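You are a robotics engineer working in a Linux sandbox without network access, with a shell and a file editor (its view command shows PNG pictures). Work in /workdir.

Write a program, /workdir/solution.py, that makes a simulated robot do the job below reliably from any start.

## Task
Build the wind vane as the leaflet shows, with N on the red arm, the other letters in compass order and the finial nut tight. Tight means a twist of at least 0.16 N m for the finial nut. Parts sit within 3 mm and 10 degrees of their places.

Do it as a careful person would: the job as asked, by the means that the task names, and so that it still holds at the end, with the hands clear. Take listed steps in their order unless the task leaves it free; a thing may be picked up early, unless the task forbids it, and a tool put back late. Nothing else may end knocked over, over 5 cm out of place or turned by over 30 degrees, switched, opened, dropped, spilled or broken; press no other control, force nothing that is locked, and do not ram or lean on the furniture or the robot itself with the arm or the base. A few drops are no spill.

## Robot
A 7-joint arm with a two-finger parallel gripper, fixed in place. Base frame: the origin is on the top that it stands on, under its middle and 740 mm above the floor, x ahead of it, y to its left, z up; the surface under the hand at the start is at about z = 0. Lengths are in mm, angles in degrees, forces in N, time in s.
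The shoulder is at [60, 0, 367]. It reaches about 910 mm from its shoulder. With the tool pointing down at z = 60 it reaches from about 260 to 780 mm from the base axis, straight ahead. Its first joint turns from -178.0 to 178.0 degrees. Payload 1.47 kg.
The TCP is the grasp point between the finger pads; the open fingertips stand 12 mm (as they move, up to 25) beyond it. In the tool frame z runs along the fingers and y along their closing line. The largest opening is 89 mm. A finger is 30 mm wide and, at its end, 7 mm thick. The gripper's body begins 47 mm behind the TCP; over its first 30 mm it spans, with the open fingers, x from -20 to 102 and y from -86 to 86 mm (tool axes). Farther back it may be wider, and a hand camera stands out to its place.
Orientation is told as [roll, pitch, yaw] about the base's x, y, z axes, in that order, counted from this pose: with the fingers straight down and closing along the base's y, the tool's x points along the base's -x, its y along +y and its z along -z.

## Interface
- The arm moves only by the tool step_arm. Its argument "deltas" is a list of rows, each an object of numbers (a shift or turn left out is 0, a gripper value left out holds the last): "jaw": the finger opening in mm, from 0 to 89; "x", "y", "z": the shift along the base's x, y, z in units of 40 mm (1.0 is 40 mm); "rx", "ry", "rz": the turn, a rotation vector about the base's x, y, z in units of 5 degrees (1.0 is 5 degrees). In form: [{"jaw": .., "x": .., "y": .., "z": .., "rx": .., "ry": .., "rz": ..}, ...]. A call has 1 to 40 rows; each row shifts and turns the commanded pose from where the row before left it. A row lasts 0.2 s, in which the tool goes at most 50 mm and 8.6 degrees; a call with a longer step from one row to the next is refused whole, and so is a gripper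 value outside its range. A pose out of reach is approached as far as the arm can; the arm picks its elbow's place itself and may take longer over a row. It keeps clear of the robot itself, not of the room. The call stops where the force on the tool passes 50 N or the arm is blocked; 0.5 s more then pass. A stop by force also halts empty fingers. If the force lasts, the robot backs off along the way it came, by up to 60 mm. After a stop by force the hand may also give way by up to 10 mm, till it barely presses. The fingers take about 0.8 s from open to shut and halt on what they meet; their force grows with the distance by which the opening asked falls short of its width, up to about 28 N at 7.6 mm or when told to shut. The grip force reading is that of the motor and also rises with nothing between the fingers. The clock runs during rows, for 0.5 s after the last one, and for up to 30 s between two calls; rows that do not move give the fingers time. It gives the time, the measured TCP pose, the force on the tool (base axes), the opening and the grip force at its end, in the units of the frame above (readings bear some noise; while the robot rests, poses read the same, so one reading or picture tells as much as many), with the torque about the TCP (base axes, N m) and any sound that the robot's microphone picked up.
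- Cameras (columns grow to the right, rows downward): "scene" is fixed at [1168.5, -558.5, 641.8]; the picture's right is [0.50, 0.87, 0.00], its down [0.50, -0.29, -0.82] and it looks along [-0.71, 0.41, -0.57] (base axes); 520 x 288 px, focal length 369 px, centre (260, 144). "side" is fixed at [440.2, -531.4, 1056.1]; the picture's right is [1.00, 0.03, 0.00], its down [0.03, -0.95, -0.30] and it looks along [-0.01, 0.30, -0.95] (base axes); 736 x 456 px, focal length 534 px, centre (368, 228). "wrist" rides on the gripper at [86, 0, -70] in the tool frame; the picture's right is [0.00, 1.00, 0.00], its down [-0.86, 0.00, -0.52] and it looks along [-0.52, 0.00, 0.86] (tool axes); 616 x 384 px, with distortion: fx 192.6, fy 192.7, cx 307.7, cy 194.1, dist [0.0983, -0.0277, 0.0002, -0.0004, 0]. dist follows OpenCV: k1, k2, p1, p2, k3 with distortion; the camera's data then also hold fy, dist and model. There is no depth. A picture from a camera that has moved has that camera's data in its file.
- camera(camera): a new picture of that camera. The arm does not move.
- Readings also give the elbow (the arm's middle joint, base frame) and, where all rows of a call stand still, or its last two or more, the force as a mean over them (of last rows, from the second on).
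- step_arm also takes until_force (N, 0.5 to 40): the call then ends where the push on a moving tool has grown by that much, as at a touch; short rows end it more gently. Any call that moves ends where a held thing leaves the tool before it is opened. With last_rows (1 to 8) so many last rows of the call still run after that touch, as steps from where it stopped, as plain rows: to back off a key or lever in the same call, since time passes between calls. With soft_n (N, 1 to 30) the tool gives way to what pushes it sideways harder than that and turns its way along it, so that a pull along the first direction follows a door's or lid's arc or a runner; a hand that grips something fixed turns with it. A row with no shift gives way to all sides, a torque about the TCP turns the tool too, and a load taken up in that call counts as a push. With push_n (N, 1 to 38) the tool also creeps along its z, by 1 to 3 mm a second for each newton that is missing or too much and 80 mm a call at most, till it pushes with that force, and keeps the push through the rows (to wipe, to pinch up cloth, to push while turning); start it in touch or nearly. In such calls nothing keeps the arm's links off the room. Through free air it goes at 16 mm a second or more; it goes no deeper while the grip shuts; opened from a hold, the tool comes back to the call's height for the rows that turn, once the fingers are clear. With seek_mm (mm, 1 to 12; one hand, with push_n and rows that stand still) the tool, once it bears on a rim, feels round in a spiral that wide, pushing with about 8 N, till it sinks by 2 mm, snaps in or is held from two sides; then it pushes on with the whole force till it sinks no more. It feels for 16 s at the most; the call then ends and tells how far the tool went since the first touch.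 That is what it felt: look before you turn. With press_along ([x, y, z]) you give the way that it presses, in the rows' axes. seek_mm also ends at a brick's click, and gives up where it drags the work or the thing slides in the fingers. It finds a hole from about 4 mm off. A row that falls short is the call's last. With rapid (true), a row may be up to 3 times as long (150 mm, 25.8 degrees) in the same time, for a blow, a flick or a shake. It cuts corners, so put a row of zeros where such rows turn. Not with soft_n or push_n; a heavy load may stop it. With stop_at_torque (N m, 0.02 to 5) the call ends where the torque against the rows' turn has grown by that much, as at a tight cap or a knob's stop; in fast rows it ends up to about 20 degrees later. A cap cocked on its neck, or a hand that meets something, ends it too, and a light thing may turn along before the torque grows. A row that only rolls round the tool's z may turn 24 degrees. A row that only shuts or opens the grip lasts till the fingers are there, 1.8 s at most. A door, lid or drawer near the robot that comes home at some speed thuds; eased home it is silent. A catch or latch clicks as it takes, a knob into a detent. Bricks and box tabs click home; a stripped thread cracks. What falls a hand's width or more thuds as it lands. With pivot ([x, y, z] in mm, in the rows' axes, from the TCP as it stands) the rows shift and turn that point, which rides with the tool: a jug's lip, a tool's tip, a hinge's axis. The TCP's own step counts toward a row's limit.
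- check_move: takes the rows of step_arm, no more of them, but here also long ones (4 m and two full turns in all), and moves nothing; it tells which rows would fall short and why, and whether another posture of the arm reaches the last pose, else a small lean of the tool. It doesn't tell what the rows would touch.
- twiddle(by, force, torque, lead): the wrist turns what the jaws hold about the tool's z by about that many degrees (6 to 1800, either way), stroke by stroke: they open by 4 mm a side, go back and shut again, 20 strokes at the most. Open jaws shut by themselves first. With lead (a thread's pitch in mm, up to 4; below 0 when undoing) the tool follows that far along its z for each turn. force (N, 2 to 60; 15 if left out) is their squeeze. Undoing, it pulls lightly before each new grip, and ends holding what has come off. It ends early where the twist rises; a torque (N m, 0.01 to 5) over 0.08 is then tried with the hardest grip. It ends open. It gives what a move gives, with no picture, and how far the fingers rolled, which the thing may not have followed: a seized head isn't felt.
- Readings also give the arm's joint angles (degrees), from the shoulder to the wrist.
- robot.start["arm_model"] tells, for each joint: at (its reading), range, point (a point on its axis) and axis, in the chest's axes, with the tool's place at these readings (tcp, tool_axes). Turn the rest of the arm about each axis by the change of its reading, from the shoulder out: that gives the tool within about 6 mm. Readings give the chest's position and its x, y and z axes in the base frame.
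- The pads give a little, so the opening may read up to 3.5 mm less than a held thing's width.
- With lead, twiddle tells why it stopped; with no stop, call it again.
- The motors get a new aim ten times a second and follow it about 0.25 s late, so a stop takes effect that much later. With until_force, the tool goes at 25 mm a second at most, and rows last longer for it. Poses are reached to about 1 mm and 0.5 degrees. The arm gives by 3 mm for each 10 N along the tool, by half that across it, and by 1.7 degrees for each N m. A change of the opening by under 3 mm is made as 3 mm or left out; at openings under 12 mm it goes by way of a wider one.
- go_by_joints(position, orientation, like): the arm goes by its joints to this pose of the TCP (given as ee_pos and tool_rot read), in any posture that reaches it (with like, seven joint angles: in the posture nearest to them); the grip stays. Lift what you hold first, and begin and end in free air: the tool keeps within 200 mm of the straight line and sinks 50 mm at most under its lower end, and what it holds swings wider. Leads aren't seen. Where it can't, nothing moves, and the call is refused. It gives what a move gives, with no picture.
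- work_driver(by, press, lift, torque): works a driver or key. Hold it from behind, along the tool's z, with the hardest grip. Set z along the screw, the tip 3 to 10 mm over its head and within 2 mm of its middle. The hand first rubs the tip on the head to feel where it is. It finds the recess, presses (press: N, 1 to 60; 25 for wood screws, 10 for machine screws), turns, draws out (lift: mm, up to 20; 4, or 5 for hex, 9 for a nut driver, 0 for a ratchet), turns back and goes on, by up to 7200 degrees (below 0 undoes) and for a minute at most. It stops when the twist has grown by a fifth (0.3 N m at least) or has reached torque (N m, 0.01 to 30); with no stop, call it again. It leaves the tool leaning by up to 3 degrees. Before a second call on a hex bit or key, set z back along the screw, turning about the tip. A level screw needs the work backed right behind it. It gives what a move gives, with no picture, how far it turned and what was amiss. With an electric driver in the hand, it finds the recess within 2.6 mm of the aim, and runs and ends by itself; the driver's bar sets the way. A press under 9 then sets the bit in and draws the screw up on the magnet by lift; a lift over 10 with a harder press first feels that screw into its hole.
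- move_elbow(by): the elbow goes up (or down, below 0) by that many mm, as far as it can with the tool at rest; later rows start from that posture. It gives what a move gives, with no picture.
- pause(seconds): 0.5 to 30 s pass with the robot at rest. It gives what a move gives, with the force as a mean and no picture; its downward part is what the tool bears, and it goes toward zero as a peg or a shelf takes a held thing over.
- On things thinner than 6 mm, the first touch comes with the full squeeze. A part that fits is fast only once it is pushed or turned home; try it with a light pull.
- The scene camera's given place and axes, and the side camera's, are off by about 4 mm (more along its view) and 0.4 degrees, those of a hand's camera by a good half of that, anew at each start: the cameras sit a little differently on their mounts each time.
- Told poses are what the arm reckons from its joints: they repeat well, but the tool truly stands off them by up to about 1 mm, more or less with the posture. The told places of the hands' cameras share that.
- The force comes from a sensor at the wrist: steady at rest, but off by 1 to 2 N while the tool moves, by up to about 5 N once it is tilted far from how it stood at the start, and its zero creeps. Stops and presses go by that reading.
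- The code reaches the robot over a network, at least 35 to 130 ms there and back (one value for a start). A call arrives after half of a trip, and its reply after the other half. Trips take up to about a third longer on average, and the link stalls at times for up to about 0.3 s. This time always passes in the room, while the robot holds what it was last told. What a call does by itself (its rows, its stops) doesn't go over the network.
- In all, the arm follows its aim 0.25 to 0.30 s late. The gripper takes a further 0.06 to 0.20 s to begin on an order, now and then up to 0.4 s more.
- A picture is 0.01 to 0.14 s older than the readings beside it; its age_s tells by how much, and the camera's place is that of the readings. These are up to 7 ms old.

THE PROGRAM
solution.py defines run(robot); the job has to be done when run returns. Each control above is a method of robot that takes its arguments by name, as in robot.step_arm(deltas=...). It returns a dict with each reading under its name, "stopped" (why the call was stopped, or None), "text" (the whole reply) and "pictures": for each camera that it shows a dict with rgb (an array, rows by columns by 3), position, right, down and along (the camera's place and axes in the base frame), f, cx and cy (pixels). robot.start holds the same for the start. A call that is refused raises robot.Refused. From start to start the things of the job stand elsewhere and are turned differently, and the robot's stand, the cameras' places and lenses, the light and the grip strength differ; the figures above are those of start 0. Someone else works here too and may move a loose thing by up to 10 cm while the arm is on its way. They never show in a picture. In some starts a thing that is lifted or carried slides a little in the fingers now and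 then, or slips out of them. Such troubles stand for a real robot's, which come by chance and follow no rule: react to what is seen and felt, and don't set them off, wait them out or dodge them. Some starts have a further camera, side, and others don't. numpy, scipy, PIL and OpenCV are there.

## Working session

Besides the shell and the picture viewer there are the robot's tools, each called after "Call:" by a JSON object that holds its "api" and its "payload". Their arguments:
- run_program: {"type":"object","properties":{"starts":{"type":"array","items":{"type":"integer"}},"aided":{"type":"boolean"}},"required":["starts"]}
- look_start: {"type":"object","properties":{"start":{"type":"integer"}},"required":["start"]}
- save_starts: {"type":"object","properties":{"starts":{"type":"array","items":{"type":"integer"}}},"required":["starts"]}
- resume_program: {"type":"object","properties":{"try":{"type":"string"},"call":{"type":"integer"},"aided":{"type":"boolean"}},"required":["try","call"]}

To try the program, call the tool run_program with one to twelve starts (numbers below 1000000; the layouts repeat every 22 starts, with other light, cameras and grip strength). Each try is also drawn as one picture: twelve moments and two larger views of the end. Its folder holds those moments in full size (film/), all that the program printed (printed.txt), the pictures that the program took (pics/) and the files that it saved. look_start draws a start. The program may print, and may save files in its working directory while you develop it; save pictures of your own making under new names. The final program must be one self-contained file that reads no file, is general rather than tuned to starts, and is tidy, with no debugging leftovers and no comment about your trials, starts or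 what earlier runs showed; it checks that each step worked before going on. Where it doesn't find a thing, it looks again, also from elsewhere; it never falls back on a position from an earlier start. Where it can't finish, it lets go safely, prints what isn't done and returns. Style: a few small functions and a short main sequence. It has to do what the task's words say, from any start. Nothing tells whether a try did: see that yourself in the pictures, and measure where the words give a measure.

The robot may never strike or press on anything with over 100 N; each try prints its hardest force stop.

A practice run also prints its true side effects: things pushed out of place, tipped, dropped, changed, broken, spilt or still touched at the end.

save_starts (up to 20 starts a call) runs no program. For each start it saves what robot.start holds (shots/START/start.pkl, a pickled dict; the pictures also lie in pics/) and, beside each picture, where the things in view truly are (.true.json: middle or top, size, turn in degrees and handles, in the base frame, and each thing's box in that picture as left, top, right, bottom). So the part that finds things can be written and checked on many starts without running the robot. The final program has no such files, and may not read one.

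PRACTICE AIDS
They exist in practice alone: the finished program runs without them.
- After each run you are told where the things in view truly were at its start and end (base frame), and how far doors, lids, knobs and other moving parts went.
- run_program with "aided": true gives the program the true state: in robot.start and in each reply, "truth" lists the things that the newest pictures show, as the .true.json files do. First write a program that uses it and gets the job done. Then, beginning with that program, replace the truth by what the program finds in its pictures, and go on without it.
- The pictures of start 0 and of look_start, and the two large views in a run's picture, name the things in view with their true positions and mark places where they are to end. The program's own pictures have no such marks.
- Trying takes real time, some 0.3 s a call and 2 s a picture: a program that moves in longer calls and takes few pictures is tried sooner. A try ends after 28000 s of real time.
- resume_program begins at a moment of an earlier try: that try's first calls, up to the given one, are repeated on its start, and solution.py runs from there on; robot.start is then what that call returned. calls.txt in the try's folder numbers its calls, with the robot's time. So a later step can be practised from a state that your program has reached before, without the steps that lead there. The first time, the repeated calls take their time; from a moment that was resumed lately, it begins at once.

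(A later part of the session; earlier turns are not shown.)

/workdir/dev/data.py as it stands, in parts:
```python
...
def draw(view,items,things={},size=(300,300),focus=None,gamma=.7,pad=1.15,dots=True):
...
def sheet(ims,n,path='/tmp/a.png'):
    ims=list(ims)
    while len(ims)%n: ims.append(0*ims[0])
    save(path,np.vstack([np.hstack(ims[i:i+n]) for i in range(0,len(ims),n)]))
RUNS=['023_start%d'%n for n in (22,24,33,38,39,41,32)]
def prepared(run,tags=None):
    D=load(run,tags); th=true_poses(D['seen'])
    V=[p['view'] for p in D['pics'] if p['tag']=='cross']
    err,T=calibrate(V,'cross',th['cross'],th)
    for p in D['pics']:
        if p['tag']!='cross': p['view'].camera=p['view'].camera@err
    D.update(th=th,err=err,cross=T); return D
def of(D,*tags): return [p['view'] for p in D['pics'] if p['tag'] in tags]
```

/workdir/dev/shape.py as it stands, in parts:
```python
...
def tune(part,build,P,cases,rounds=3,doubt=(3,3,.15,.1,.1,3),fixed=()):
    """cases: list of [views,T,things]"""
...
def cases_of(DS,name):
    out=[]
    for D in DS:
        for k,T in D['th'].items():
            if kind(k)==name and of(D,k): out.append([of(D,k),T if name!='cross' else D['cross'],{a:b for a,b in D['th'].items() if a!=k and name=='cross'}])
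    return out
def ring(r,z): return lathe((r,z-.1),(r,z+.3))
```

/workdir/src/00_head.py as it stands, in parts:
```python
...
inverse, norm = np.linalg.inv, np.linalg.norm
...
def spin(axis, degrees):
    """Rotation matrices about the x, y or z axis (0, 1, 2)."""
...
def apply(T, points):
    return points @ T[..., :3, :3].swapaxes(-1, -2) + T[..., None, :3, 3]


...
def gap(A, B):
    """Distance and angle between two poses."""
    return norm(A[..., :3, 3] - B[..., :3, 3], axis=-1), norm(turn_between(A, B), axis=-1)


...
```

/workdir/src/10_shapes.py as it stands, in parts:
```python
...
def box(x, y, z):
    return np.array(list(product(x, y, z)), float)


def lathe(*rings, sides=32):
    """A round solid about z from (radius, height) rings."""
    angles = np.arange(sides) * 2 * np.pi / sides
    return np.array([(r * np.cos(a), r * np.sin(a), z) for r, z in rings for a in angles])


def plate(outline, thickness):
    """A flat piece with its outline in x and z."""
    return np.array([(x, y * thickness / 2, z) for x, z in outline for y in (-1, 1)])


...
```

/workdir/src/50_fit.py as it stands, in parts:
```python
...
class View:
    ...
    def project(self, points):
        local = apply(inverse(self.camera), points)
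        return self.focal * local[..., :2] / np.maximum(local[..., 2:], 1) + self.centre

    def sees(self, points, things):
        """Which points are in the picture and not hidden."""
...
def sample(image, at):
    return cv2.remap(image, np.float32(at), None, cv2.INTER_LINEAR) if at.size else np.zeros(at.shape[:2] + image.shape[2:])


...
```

```bash
cd /workdir && cat > /tmp/c.py <<'E'
exec(open('/workdir/dev/shape.py').read())
DS=[prepared(r,('scoop','vane')) for r in RUNS[:4]]; ims=[]
for D in DS[:2]:
    for k in ('scoop 1','scoop 2'):
        T,s=fit(of(D,k),k,D['th'][k],{},(3,3,3,5,5,5),5); print(k,s,gap(T,D['th'][k]))
        ims+= [draw(v,[(k,T)]) for v in of(D,k)]
sheet(ims,6,'/tmp/a.png'); ims=[]
for D in DS[:3]:
    k='vane'
    T,s=fit(of(D,k),k,D['th'][k],{},(3,3,3,5,5,5),5); print(k,s,gap(T,D['th'][k]))
    ims+= [draw(v,[(k,T)],size=(620,420),pad=1.03) for v in of(D,k)]
sheet(ims,3,'/tmp/b.png')
E
python /tmp/c.py
```

```text
scoop 1 0.5290969215905934 (np.float64(0.776242311021851), np.float64(1.920066837489629))
scoop 2 0.5116026181559553 (np.float64(6.473943735058315), np.float64(10.11272601237527))
scoop 1 0.25558818335582467 (np.float64(3.9436653166004976), np.float64(16.72486875385817))
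scoop 2 0.39466745309567847 (np.float64(0.7671681107100214), np.float64(3.3580039281860574))
vane 0.4623709434855615 (np.float64(1.5559377139072184), np.float64(1.1950386081410003))
vane 0.43749804839417267 (np.float64(0.9448234792327257), np.float64(1.1465324712368314))
vane 0.4461482347633301 (np.float64(0.902156996766253), np.float64(1.4908704883721173))
```

View /tmp/a.png

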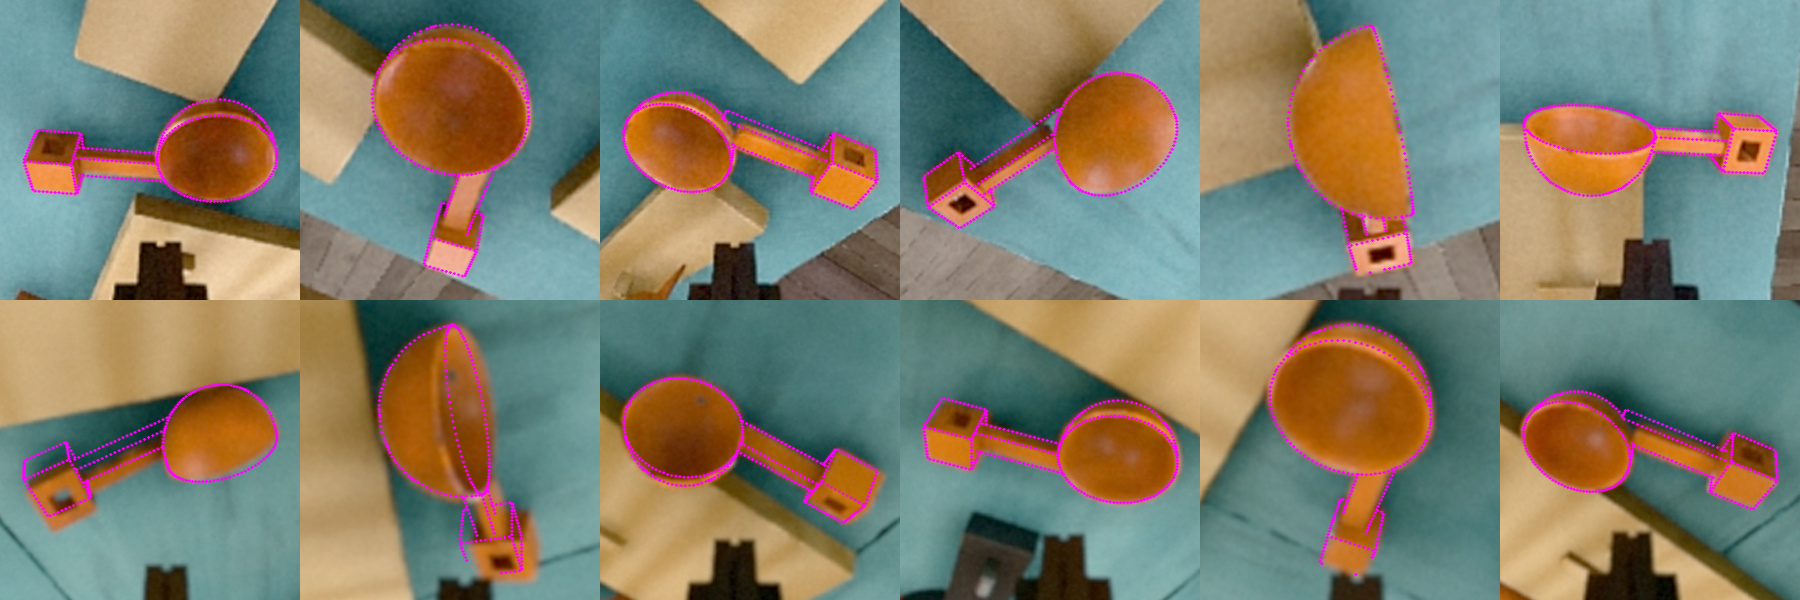

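View /tmp/b.png

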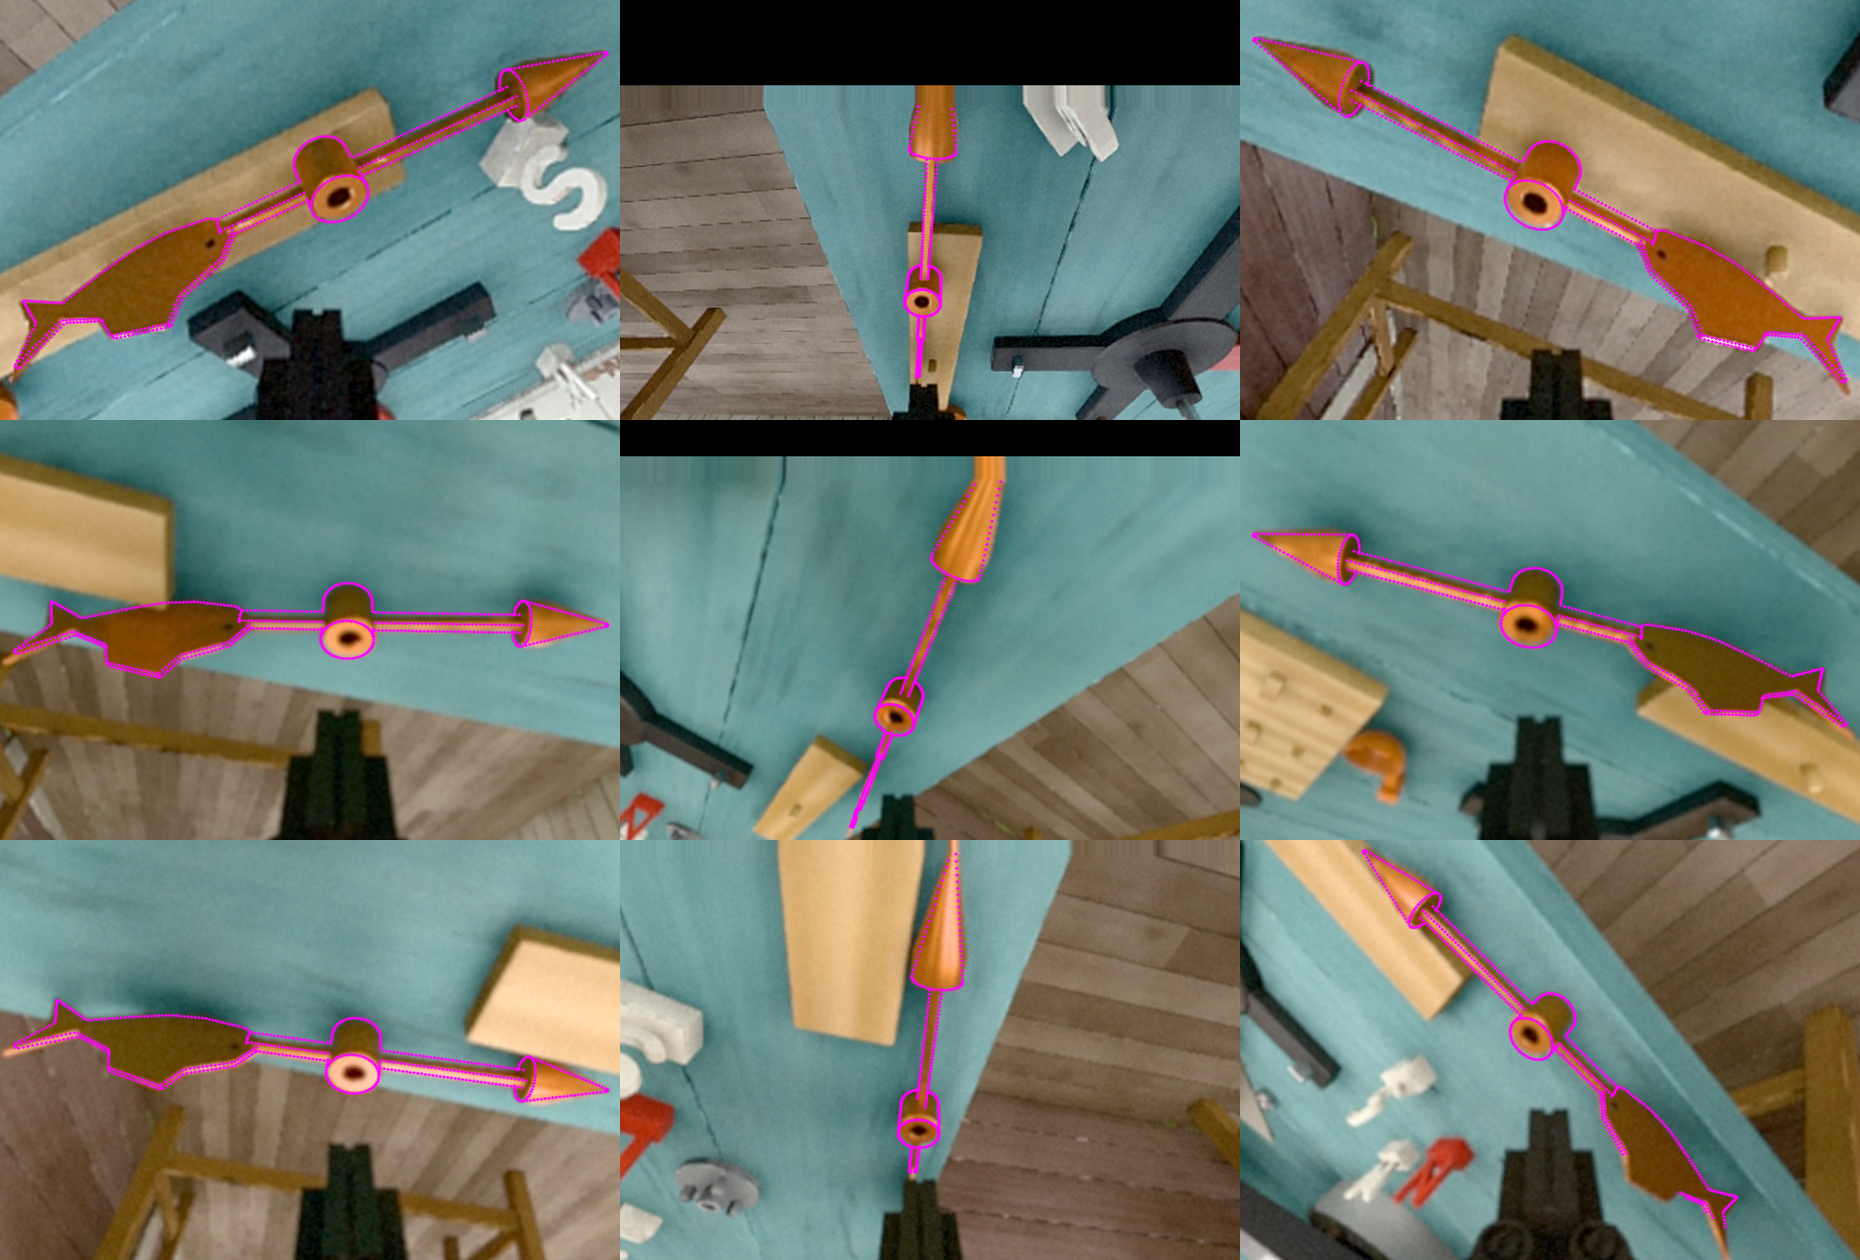

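```bash
cd /workdir && cat > /tmp/c.py <<'E'
exec(open('/workdir/dev/shape.py').read())
ims=[]
if sys.argv[1]=='a':
    DS=[prepared(r,('scoop',)) for r in RUNS]
    C=[]
    for c in cases_of(DS,'scoop'):
        c[1],s=fit(c[0],'scoop',c[1],{},(3,3,3,5,5,5),5); print(round(s,2),end=' ')
        if s>.38: C.append(c)
    def build(b,bx,h,w,a0,a1,c0,c1,y1,cx,cy,cz,R,rim,hole):
        cup=lathe((R,-rim),*[(R*np.cos(a),R*np.sin(a)) for a in np.radians([0,15,30,45,60,75,88])],sides=24)
        return [box((-bx,bx),(-b,b),(0,h)),np.vstack([box([7],(-w,w),(a0,a1)),box([40],(y1-w,y1+w),(c0,c1))]),cup@spin(0,-90).T+(cx,cy,cz),box((-hole,hole),(-hole,hole),(-.3,h+.3))]
    tune('scoop',build,dict(b=7.5,bx=7.5,h=14,w=2.5,a0=4,a1=11,c0=7,c1=14,y1=0,cx=52,cy=-6,cz=19,R=17.8,rim=1.5,hole=3.4),C,rounds=4,doubt=(3,3,3,5,5,5),fixed=('h',))
    ims+=[draw(v,[('scoop',c[1])]) for c in C[:8] for v in c[0]]
    sheet(ims,6,'/tmp/a.png')
else:
    DS=[prepared(r,('vane',)) for r in RUNS]
    C=cases_of(DS,'vane')
    def build(r,h,hole,w,z0,z1,ar,ax,az,tx,t,x1,y1,x2,y2,x3,y3,x4,y4,x5,y5,y6,x7,y7,x8,y8,x9,y9,xa,ya,xb,yb,xc,yc,yd,xe,ye):
        return [lathe((r,0),(r,h)),ring(hole,h),box((-42,ax),(-w,w),(z0,z1)),lathe((ar,ax),(.5,tx),sides=16)@spin(1,90).T+az*Z,
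          plate([(x1,y1),(x2,y2),(x3,y3),(x4,y4),(x5,y5),(x5,y6),(x7,y7),(x8,y8),(x9,y9)],t),
          plate([(x7,y7),(xa,ya),(xb,yb),(x8,y8)],t),plate([(x5,y5),(xc,yc),(xe,ye),(x5,y6)],t),plate([(x5,y5),(xe,ye),(xc,yd),(x5,y6)],t)]
    tune('vane',build,dict(r=10,h=22,hole=4,w=2,z0=8,z1=14,ar=9,ax=68,az=11,tx=101,t=2,x1=-36,y1=12,x2=-45,y2=4.5,x3=-62,y3=2,x4=-85,y4=6,x5=-104,y5=13,y6=20.5,x7=-89,y7=27,x8=-60,y8=32,x9=-44,y9=25,xa=-85,ya=36,xb=-65,yb=41,xc=-122,yc=3,yd=31,xe=-114,ye=17),C,rounds=3,doubt=(3,3,.3,1,1,3),fixed=('h',))
    ims+=[draw(v,[('vane',c[1])],size=(620,420),pad=1.03) for c in C[:3] for v in c[0]]
    sheet(ims,3,'/tmp/b.png')
E
python /tmp/c.py a > /tmp/a.txt 2>&1 & python /tmp/c.py b > /tmp/b.txt 2>&1; wait; cat /tmp/a.txt /tmp/b.txt
```

```text
0.53 0.51 0.5 0.26 0.39 0.46 0.46 0.15 0.5 0.43 0.46 0.51 0.33 0.51 0.5 0.44 0.41 0.16 0.19 0.43 0.46 scoop 0.515 {'b': 7.55, 'bx': 7.84, 'h': 14, 'w': 2.45, 'a0': 4.33, 'a1': 12.2, 'c0': 6.32, 'c1': 12.8, 'y1': -0.88, 'cx': 51.84, 'cy': -5.92, 'cz': 18.95, 'R': 17.8, 'rim': 1.53, 'hole': 3.05}
scoop 0.535 {'b': 7.6, 'bx': 7.89, 'h': 14, 'w': 2.3, 'a0': 4.59, 'a1': 12.56, 'c0': 5.62, 'c1': 12.67, 'y1': -0.99, 'cx': 51.74, 'cy': -5.88, 'cz': 18.92, 'R': 17.85, 'rim': 1.53, 'hole': 3.16}
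scoop 0.544 {'b': 7.61, 'bx': 7.91, 'h': 14, 'w': 2.18, 'a0': 4.96, 'a1': 12.67, 'c0': 5.38, 'c1': 12.63, 'y1': -1.04, 'cx': 51.68, 'cy': -5.84, 'cz': 18.88, 'R': 17.88, 'rim': 1.51, 'hole': 3.22}
scoop 0.546 {'b': 7.61, 'bx': 7.91, 'h': 14, 'w': 2.16, 'a0': 5.07, 'a1': 12.75, 'c0': 5.31, 'c1': 12.62, 'y1': -1.04, 'cx': 51.63, 'cy': -5.81, 'cz': 18.86, 'R': 17.9, 'rim': 1.48, 'hole': 3.29}
vane 0.478 {'r': 9.69, 'h': 22, 'hole': 2.8, 'w': 1.67, 'z0': 9.2, 'z1': 14.18, 'ar': 10.2, 'ax': 67.07, 'az': 9.8, 'tx': 102.2, 't': 2.64, 'x1': -34.8, 'y1': 13.2, 'x2': -44.72, 'y2': 4.42, 'x3': -63.2, 'y3': 1.42, 'x4': -86.2, 'y4': 5.83, 'x5': -103.81, 'y5': 12.73, 'y6': 20.49, 'x7': -90.2, 'y7': 27.01, 'x8': -59.95, 'y8': 32.04, 'x9': -43.78, 'y9': 24.98, 'xa': -85.16, 'ya': 36.12, 'xb': -65.77, 'yb': 41.22, 'xc': -121.35, 'yc': 3.92, 'yd': 32.2, 'xe': -115.2, 'ye': 18.2}
vane 0.521 {'r': 9.6, 'h': 22, 'hole': 2.82, 'w': 1.81, 'z0': 9.4, 'z1': 14.28, 'ar': 10.31, 'ax': 67.1, 'az': 10.43, 'tx': 102.9, 't': 2.62, 'x1': -34.45, 'y1': 13.13, 'x2': -45.42, 'y2': 4.43, 'x3': -62.84, 'y3': 1.42, 'x4': -86.9, 'y4': 5.83, 'x5': -104.51, 'y5': 12.42, 'y6': 20.18, 'x7': -90.48, 'y7': 26.94, 'x8': -60.43, 'y8': 32.03, 'x9': -44.27, 'y9': 24.99, 'xa': -85.25, 'ya': 36.09, 'xb': -66.06, 'yb': 41.18, 'xc': -120.65, 'yc': 4.1, 'yd': 32.9, 'xe': -115.9, 'ye': 18.9}
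vane 0.532 {'r': 9.58, 'h': 22, 'hole': 3.04, 'w': 1.85, 'z0': 9.56, 'z1': 14.41, 'ar': 10.32, 'ax': 67.05, 'az': 10.64, 'tx': 103.4, 't': 2.59, 'x1': -33.95, 'y1': 12.63, 'x2': -45.92, 'y2': 4.38, 'x3': -63.34, 'y3': 1.37, 'x4': -86.72, 'y4': 5.78, 'x5': -104.91, 'y5': 12.24, 'y6': 19.68, 'x7': -90.6, 'y7': 26.95, 'x8': -60.46, 'y8': 32.04, 'x9': -44.52, 'y9': 24.92, 'xa': -85.34, 'ya': 35.99, 'xb': -66.27, 'yb': 41.14, 'xc': -120.71, 'yc': 3.86, 'yd': 33.4, 'xe': -116.4, 'ye': 18.72}
```

View /tmp/a.png

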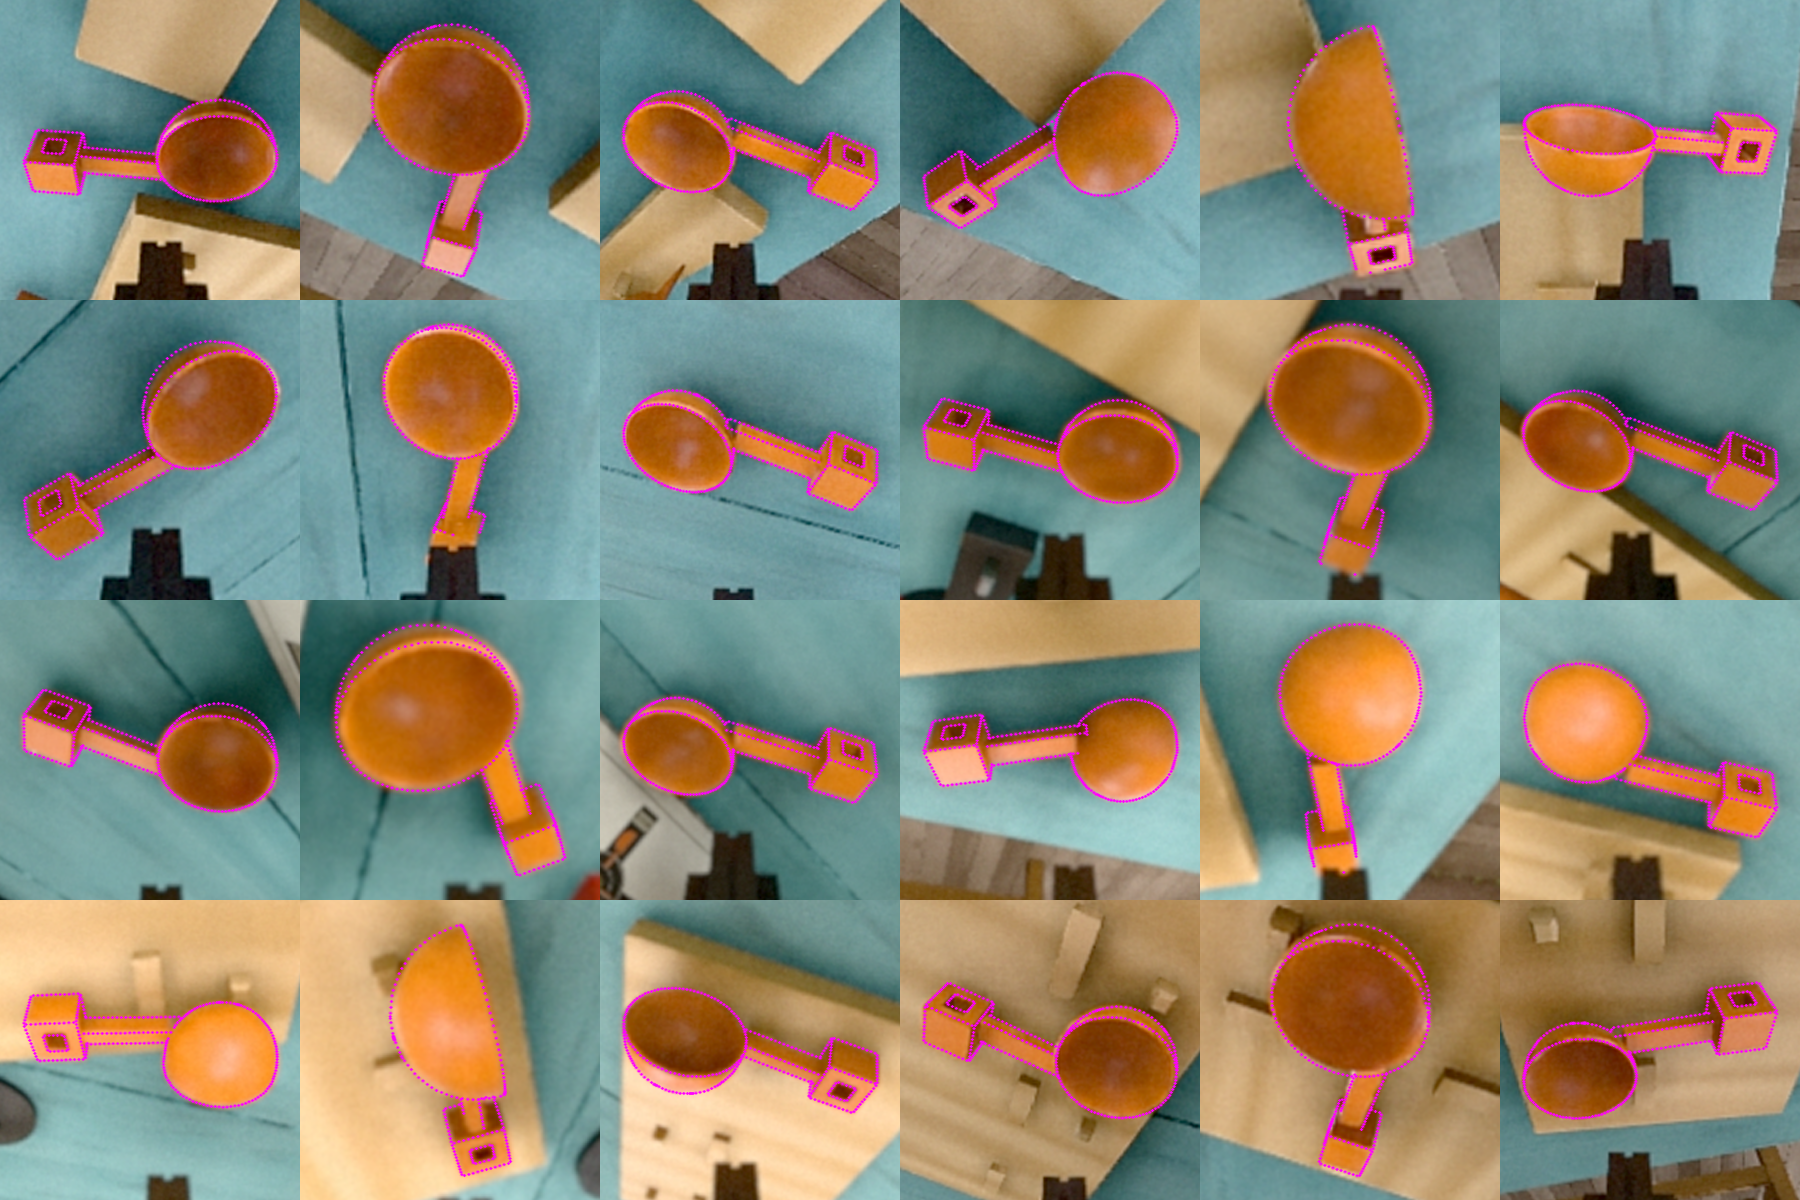

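View /tmp/b.png

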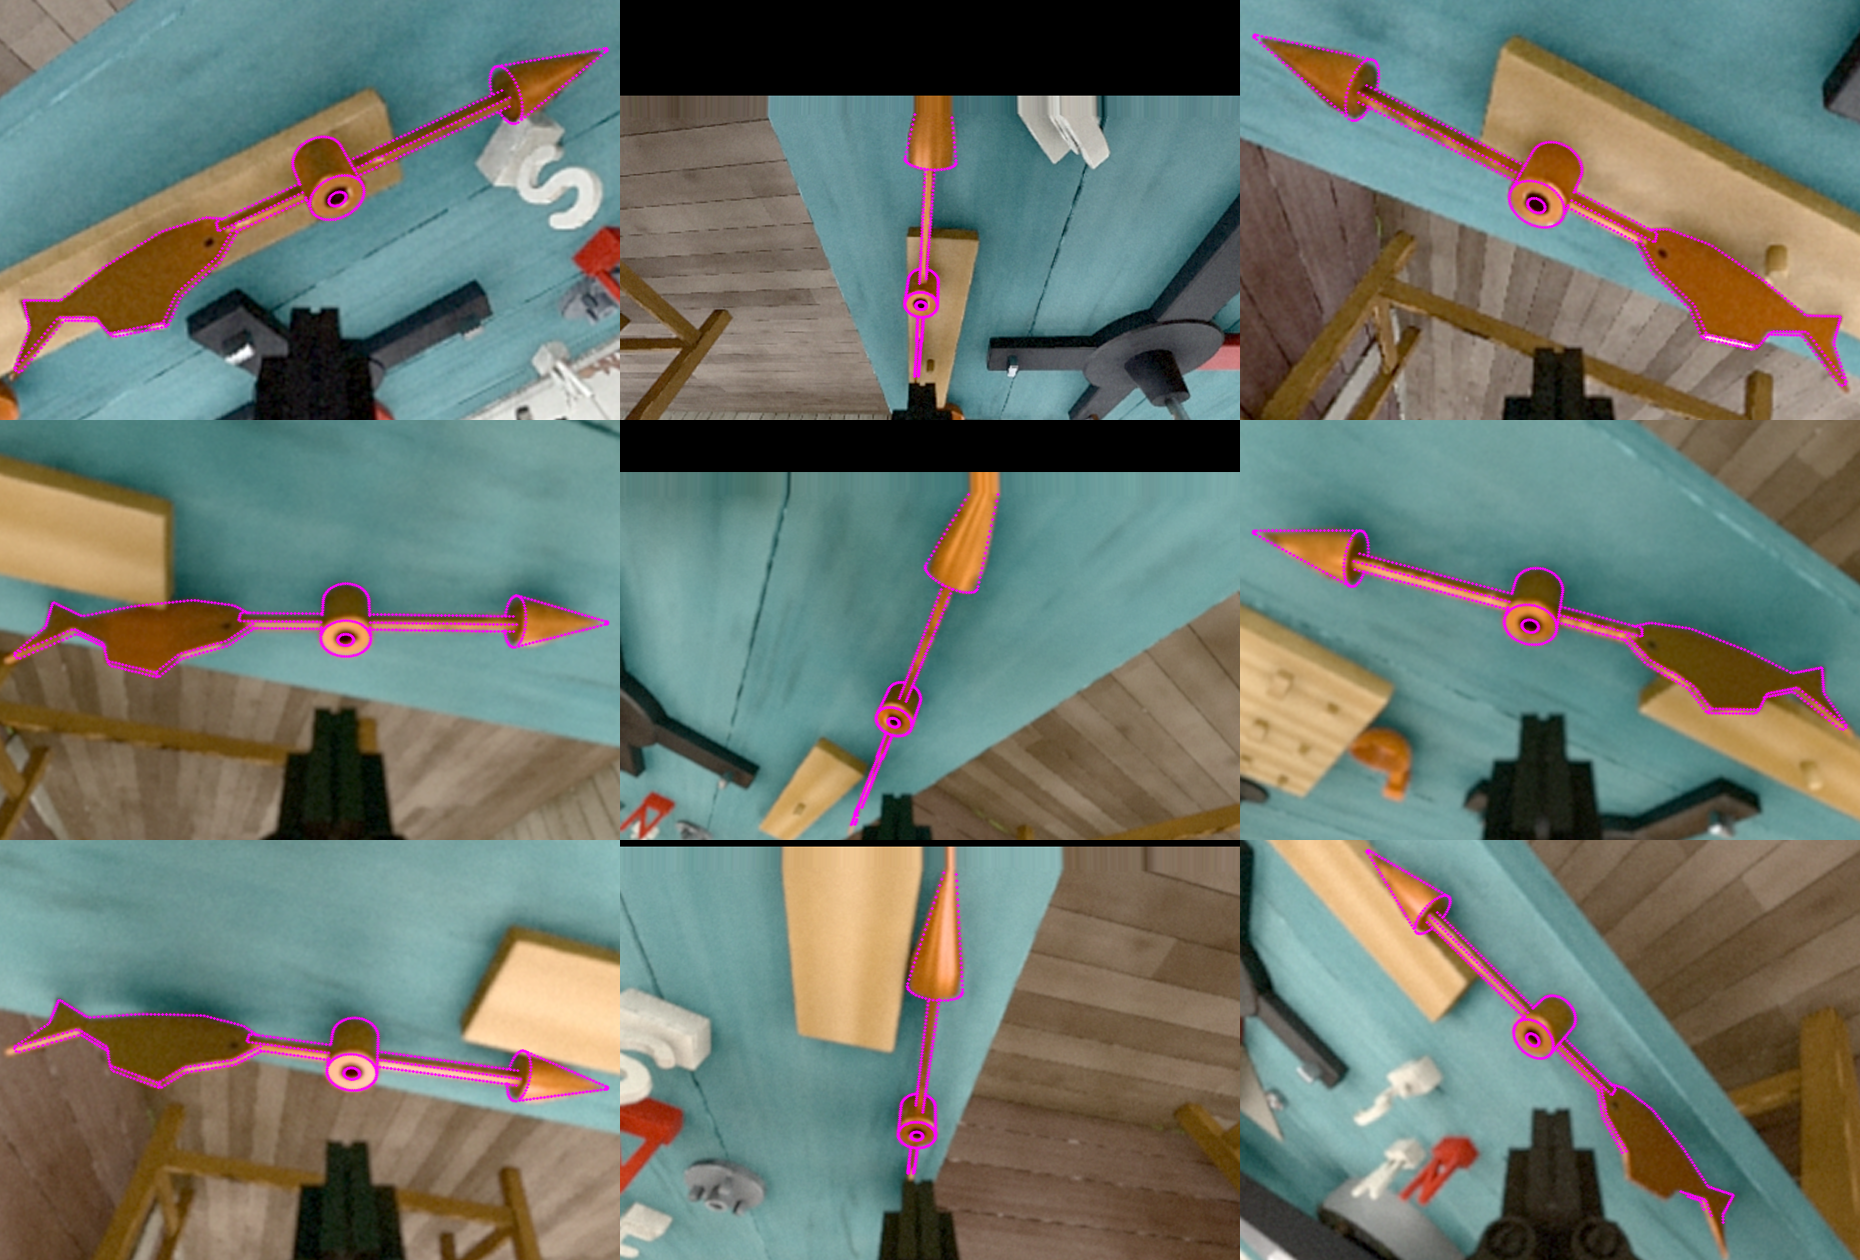

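```bash
cd /workdir && cat > /tmp/c.py <<'E'
exec(open('/workdir/dev/shape.py').read())
ims=[]
if sys.argv[1]=='a':
    for r in RUNS[:3]:
        D=prepared(r,('scoop','vane','low'))
        for k,z in (('board',20),('board',12),('rest',24)):
            if k not in D['th']: ims.append(np.zeros((620,620,3),np.uint8)); continue
            V=[p['view'] for p in D['pics']]; T=D['th'][k]
            V=sorted([v for v in V if v.sees(apply(T,box((-50,50),(-18,18) if k=='rest' else (-80,80),[25])),{}).all()],key=lambda v:norm(v.camera[:3,3]-T[:3,3]-100*Z))[:4]
            T,s=fit(V,k,T,{},(3,3,.2,.1,.1,3),5)
            g=(np.mgrid[0:620,0:620].transpose(1,2,0)[...,::-1]-310)/3*(1,-1)
            P=apply(T,np.dstack([g,np.full((620,620),z)]).reshape(-1,3))
            im=sample(V[0].rgb,V[0].project(P).reshape(620,620,2)).copy()
            for t in range(10,620,30): im[t,::4]=255*(t==310); im[::4,t]=255*(t==310)
            ims.append(im)
    sheet(ims,3,'/tmp/a.png')
else:
    DS=[prepared(r,tuple('NESW')) for r in RUNS]
    def st(lines,r,t,bx,by,bh):
        nib=lathe((r,0),sides=10)[:,:2]
        return [box((-bx,bx),(-by,by),(0,bh))]+[plate(np.vstack([nib+a,nib+b]),t) for line in lines for a,b in zip(line,line[1:])]
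    com=dict(r=3,t=5.5,bx=15,by=9,bh=16)
    for k,b,P in (('N',lambda x,lo,hi,**c:st([[(-x,lo),(-x,hi),(x,lo),(x,hi)]],**c),dict(x=11,lo=18,hi=51)),
      ('E',lambda x0,x1,x2,lo,mid,hi,**c:st([[(x1,hi),(x0,hi),(x0,lo),(x1,lo)],[(x0,mid),(x2,mid)]],**c),dict(x0=-9,x1=10,x2=6,lo=19,mid=35,hi=51)),
      ('W',lambda x0,x1,lo,mid,hi,**c:st([[(-x0,hi),(-x1,lo),(0,mid),(x1,lo),(x0,hi)]],**c),dict(x0=15.5,x1=7.8,lo=18,mid=44.5,hi=51)),
      ('S',lambda a,b,c0,mid,a0,**c:st([(lambda L:np.vstack([L,-L[::-1]])+(0,mid))(np.array([(a*np.cos(t),c0+b*np.sin(t)) for t in np.radians(np.linspace(a0*5,245,7))]))],**c),dict(a=9.6,b=7.8,c0=7.8,mid=34.5,a0=5))):
        C=cases_of(DS,k); tune(k,b,{**P,**com},C,rounds=2)
        ims+=[draw(v,[(k,c[1])]) for c in C[:2] for v in c[0][:3]]
    sheet(ims,6,'/tmp/b.png')
E
python /tmp/c.py a > /tmp/a.txt 2>&1 & python /tmp/c.py b > /tmp/b.txt 2>&1; wait; cat /tmp/a.txt /tmp/b.txt
```

```text
N 0.498 {'x': 11.07, 'lo': 17.92, 'hi': 50.91, 'r': 2.9, 't': 4.77, 'bx': 14.82, 'by': 8.98, 'bh': 16.06}
N 0.511 {'x': 11.12, 'lo': 17.73, 'hi': 51.01, 'r': 2.9, 't': 4.77, 'bx': 14.85, 'by': 8.96, 'bh': 15.89}
E 0.531 {'x0': -9.02, 'x1': 9.9, 'x2': 5.83, 'lo': 17.8, 'mid': 34.7, 'hi': 51.15, 'r': 2.98, 't': 5.17, 'bx': 15.02, 'by': 9.01, 'bh': 15.53}
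E 0.55 {'x0': -9.11, 'x1': 10.01, 'x2': 6.07, 'lo': 17.84, 'mid': 34.59, 'hi': 51.21, 'r': 2.99, 't': 5.13, 'bx': 15.13, 'by': 9.09, 'bh': 15.48}
W 0.486 {'x0': 15.54, 'x1': 7.9, 'lo': 18.15, 'mid': 44.31, 'hi': 51.07, 'r': 2.99, 't': 5.05, 'bx': 15.0, 'by': 9.1, 'bh': 15.86}
W 0.504 {'x0': 15.61, 'x1': 8.03, 'lo': 18.12, 'mid': 44.31, 'hi': 51.25, 'r': 3.04, 't': 4.96, 'bx': 15.06, 'by': 9.12, 'bh': 15.78}
S 0.514 {'a': 9.71, 'b': 7.9, 'c0': 7.84, 'mid': 34.46, 'a0': 5.21, 'r': 2.96, 't': 5.19, 'bx': 14.98, 'by': 9.13, 'bh': 14.8}
S 0.525 {'a': 9.8, 'b': 7.9, 'c0': 7.84, 'mid': 34.45, 'a0': 4.94, 'r': 2.96, 't': 5.12, 'bx': 15.1, 'by': 9.17, 'bh': 14.95}
```

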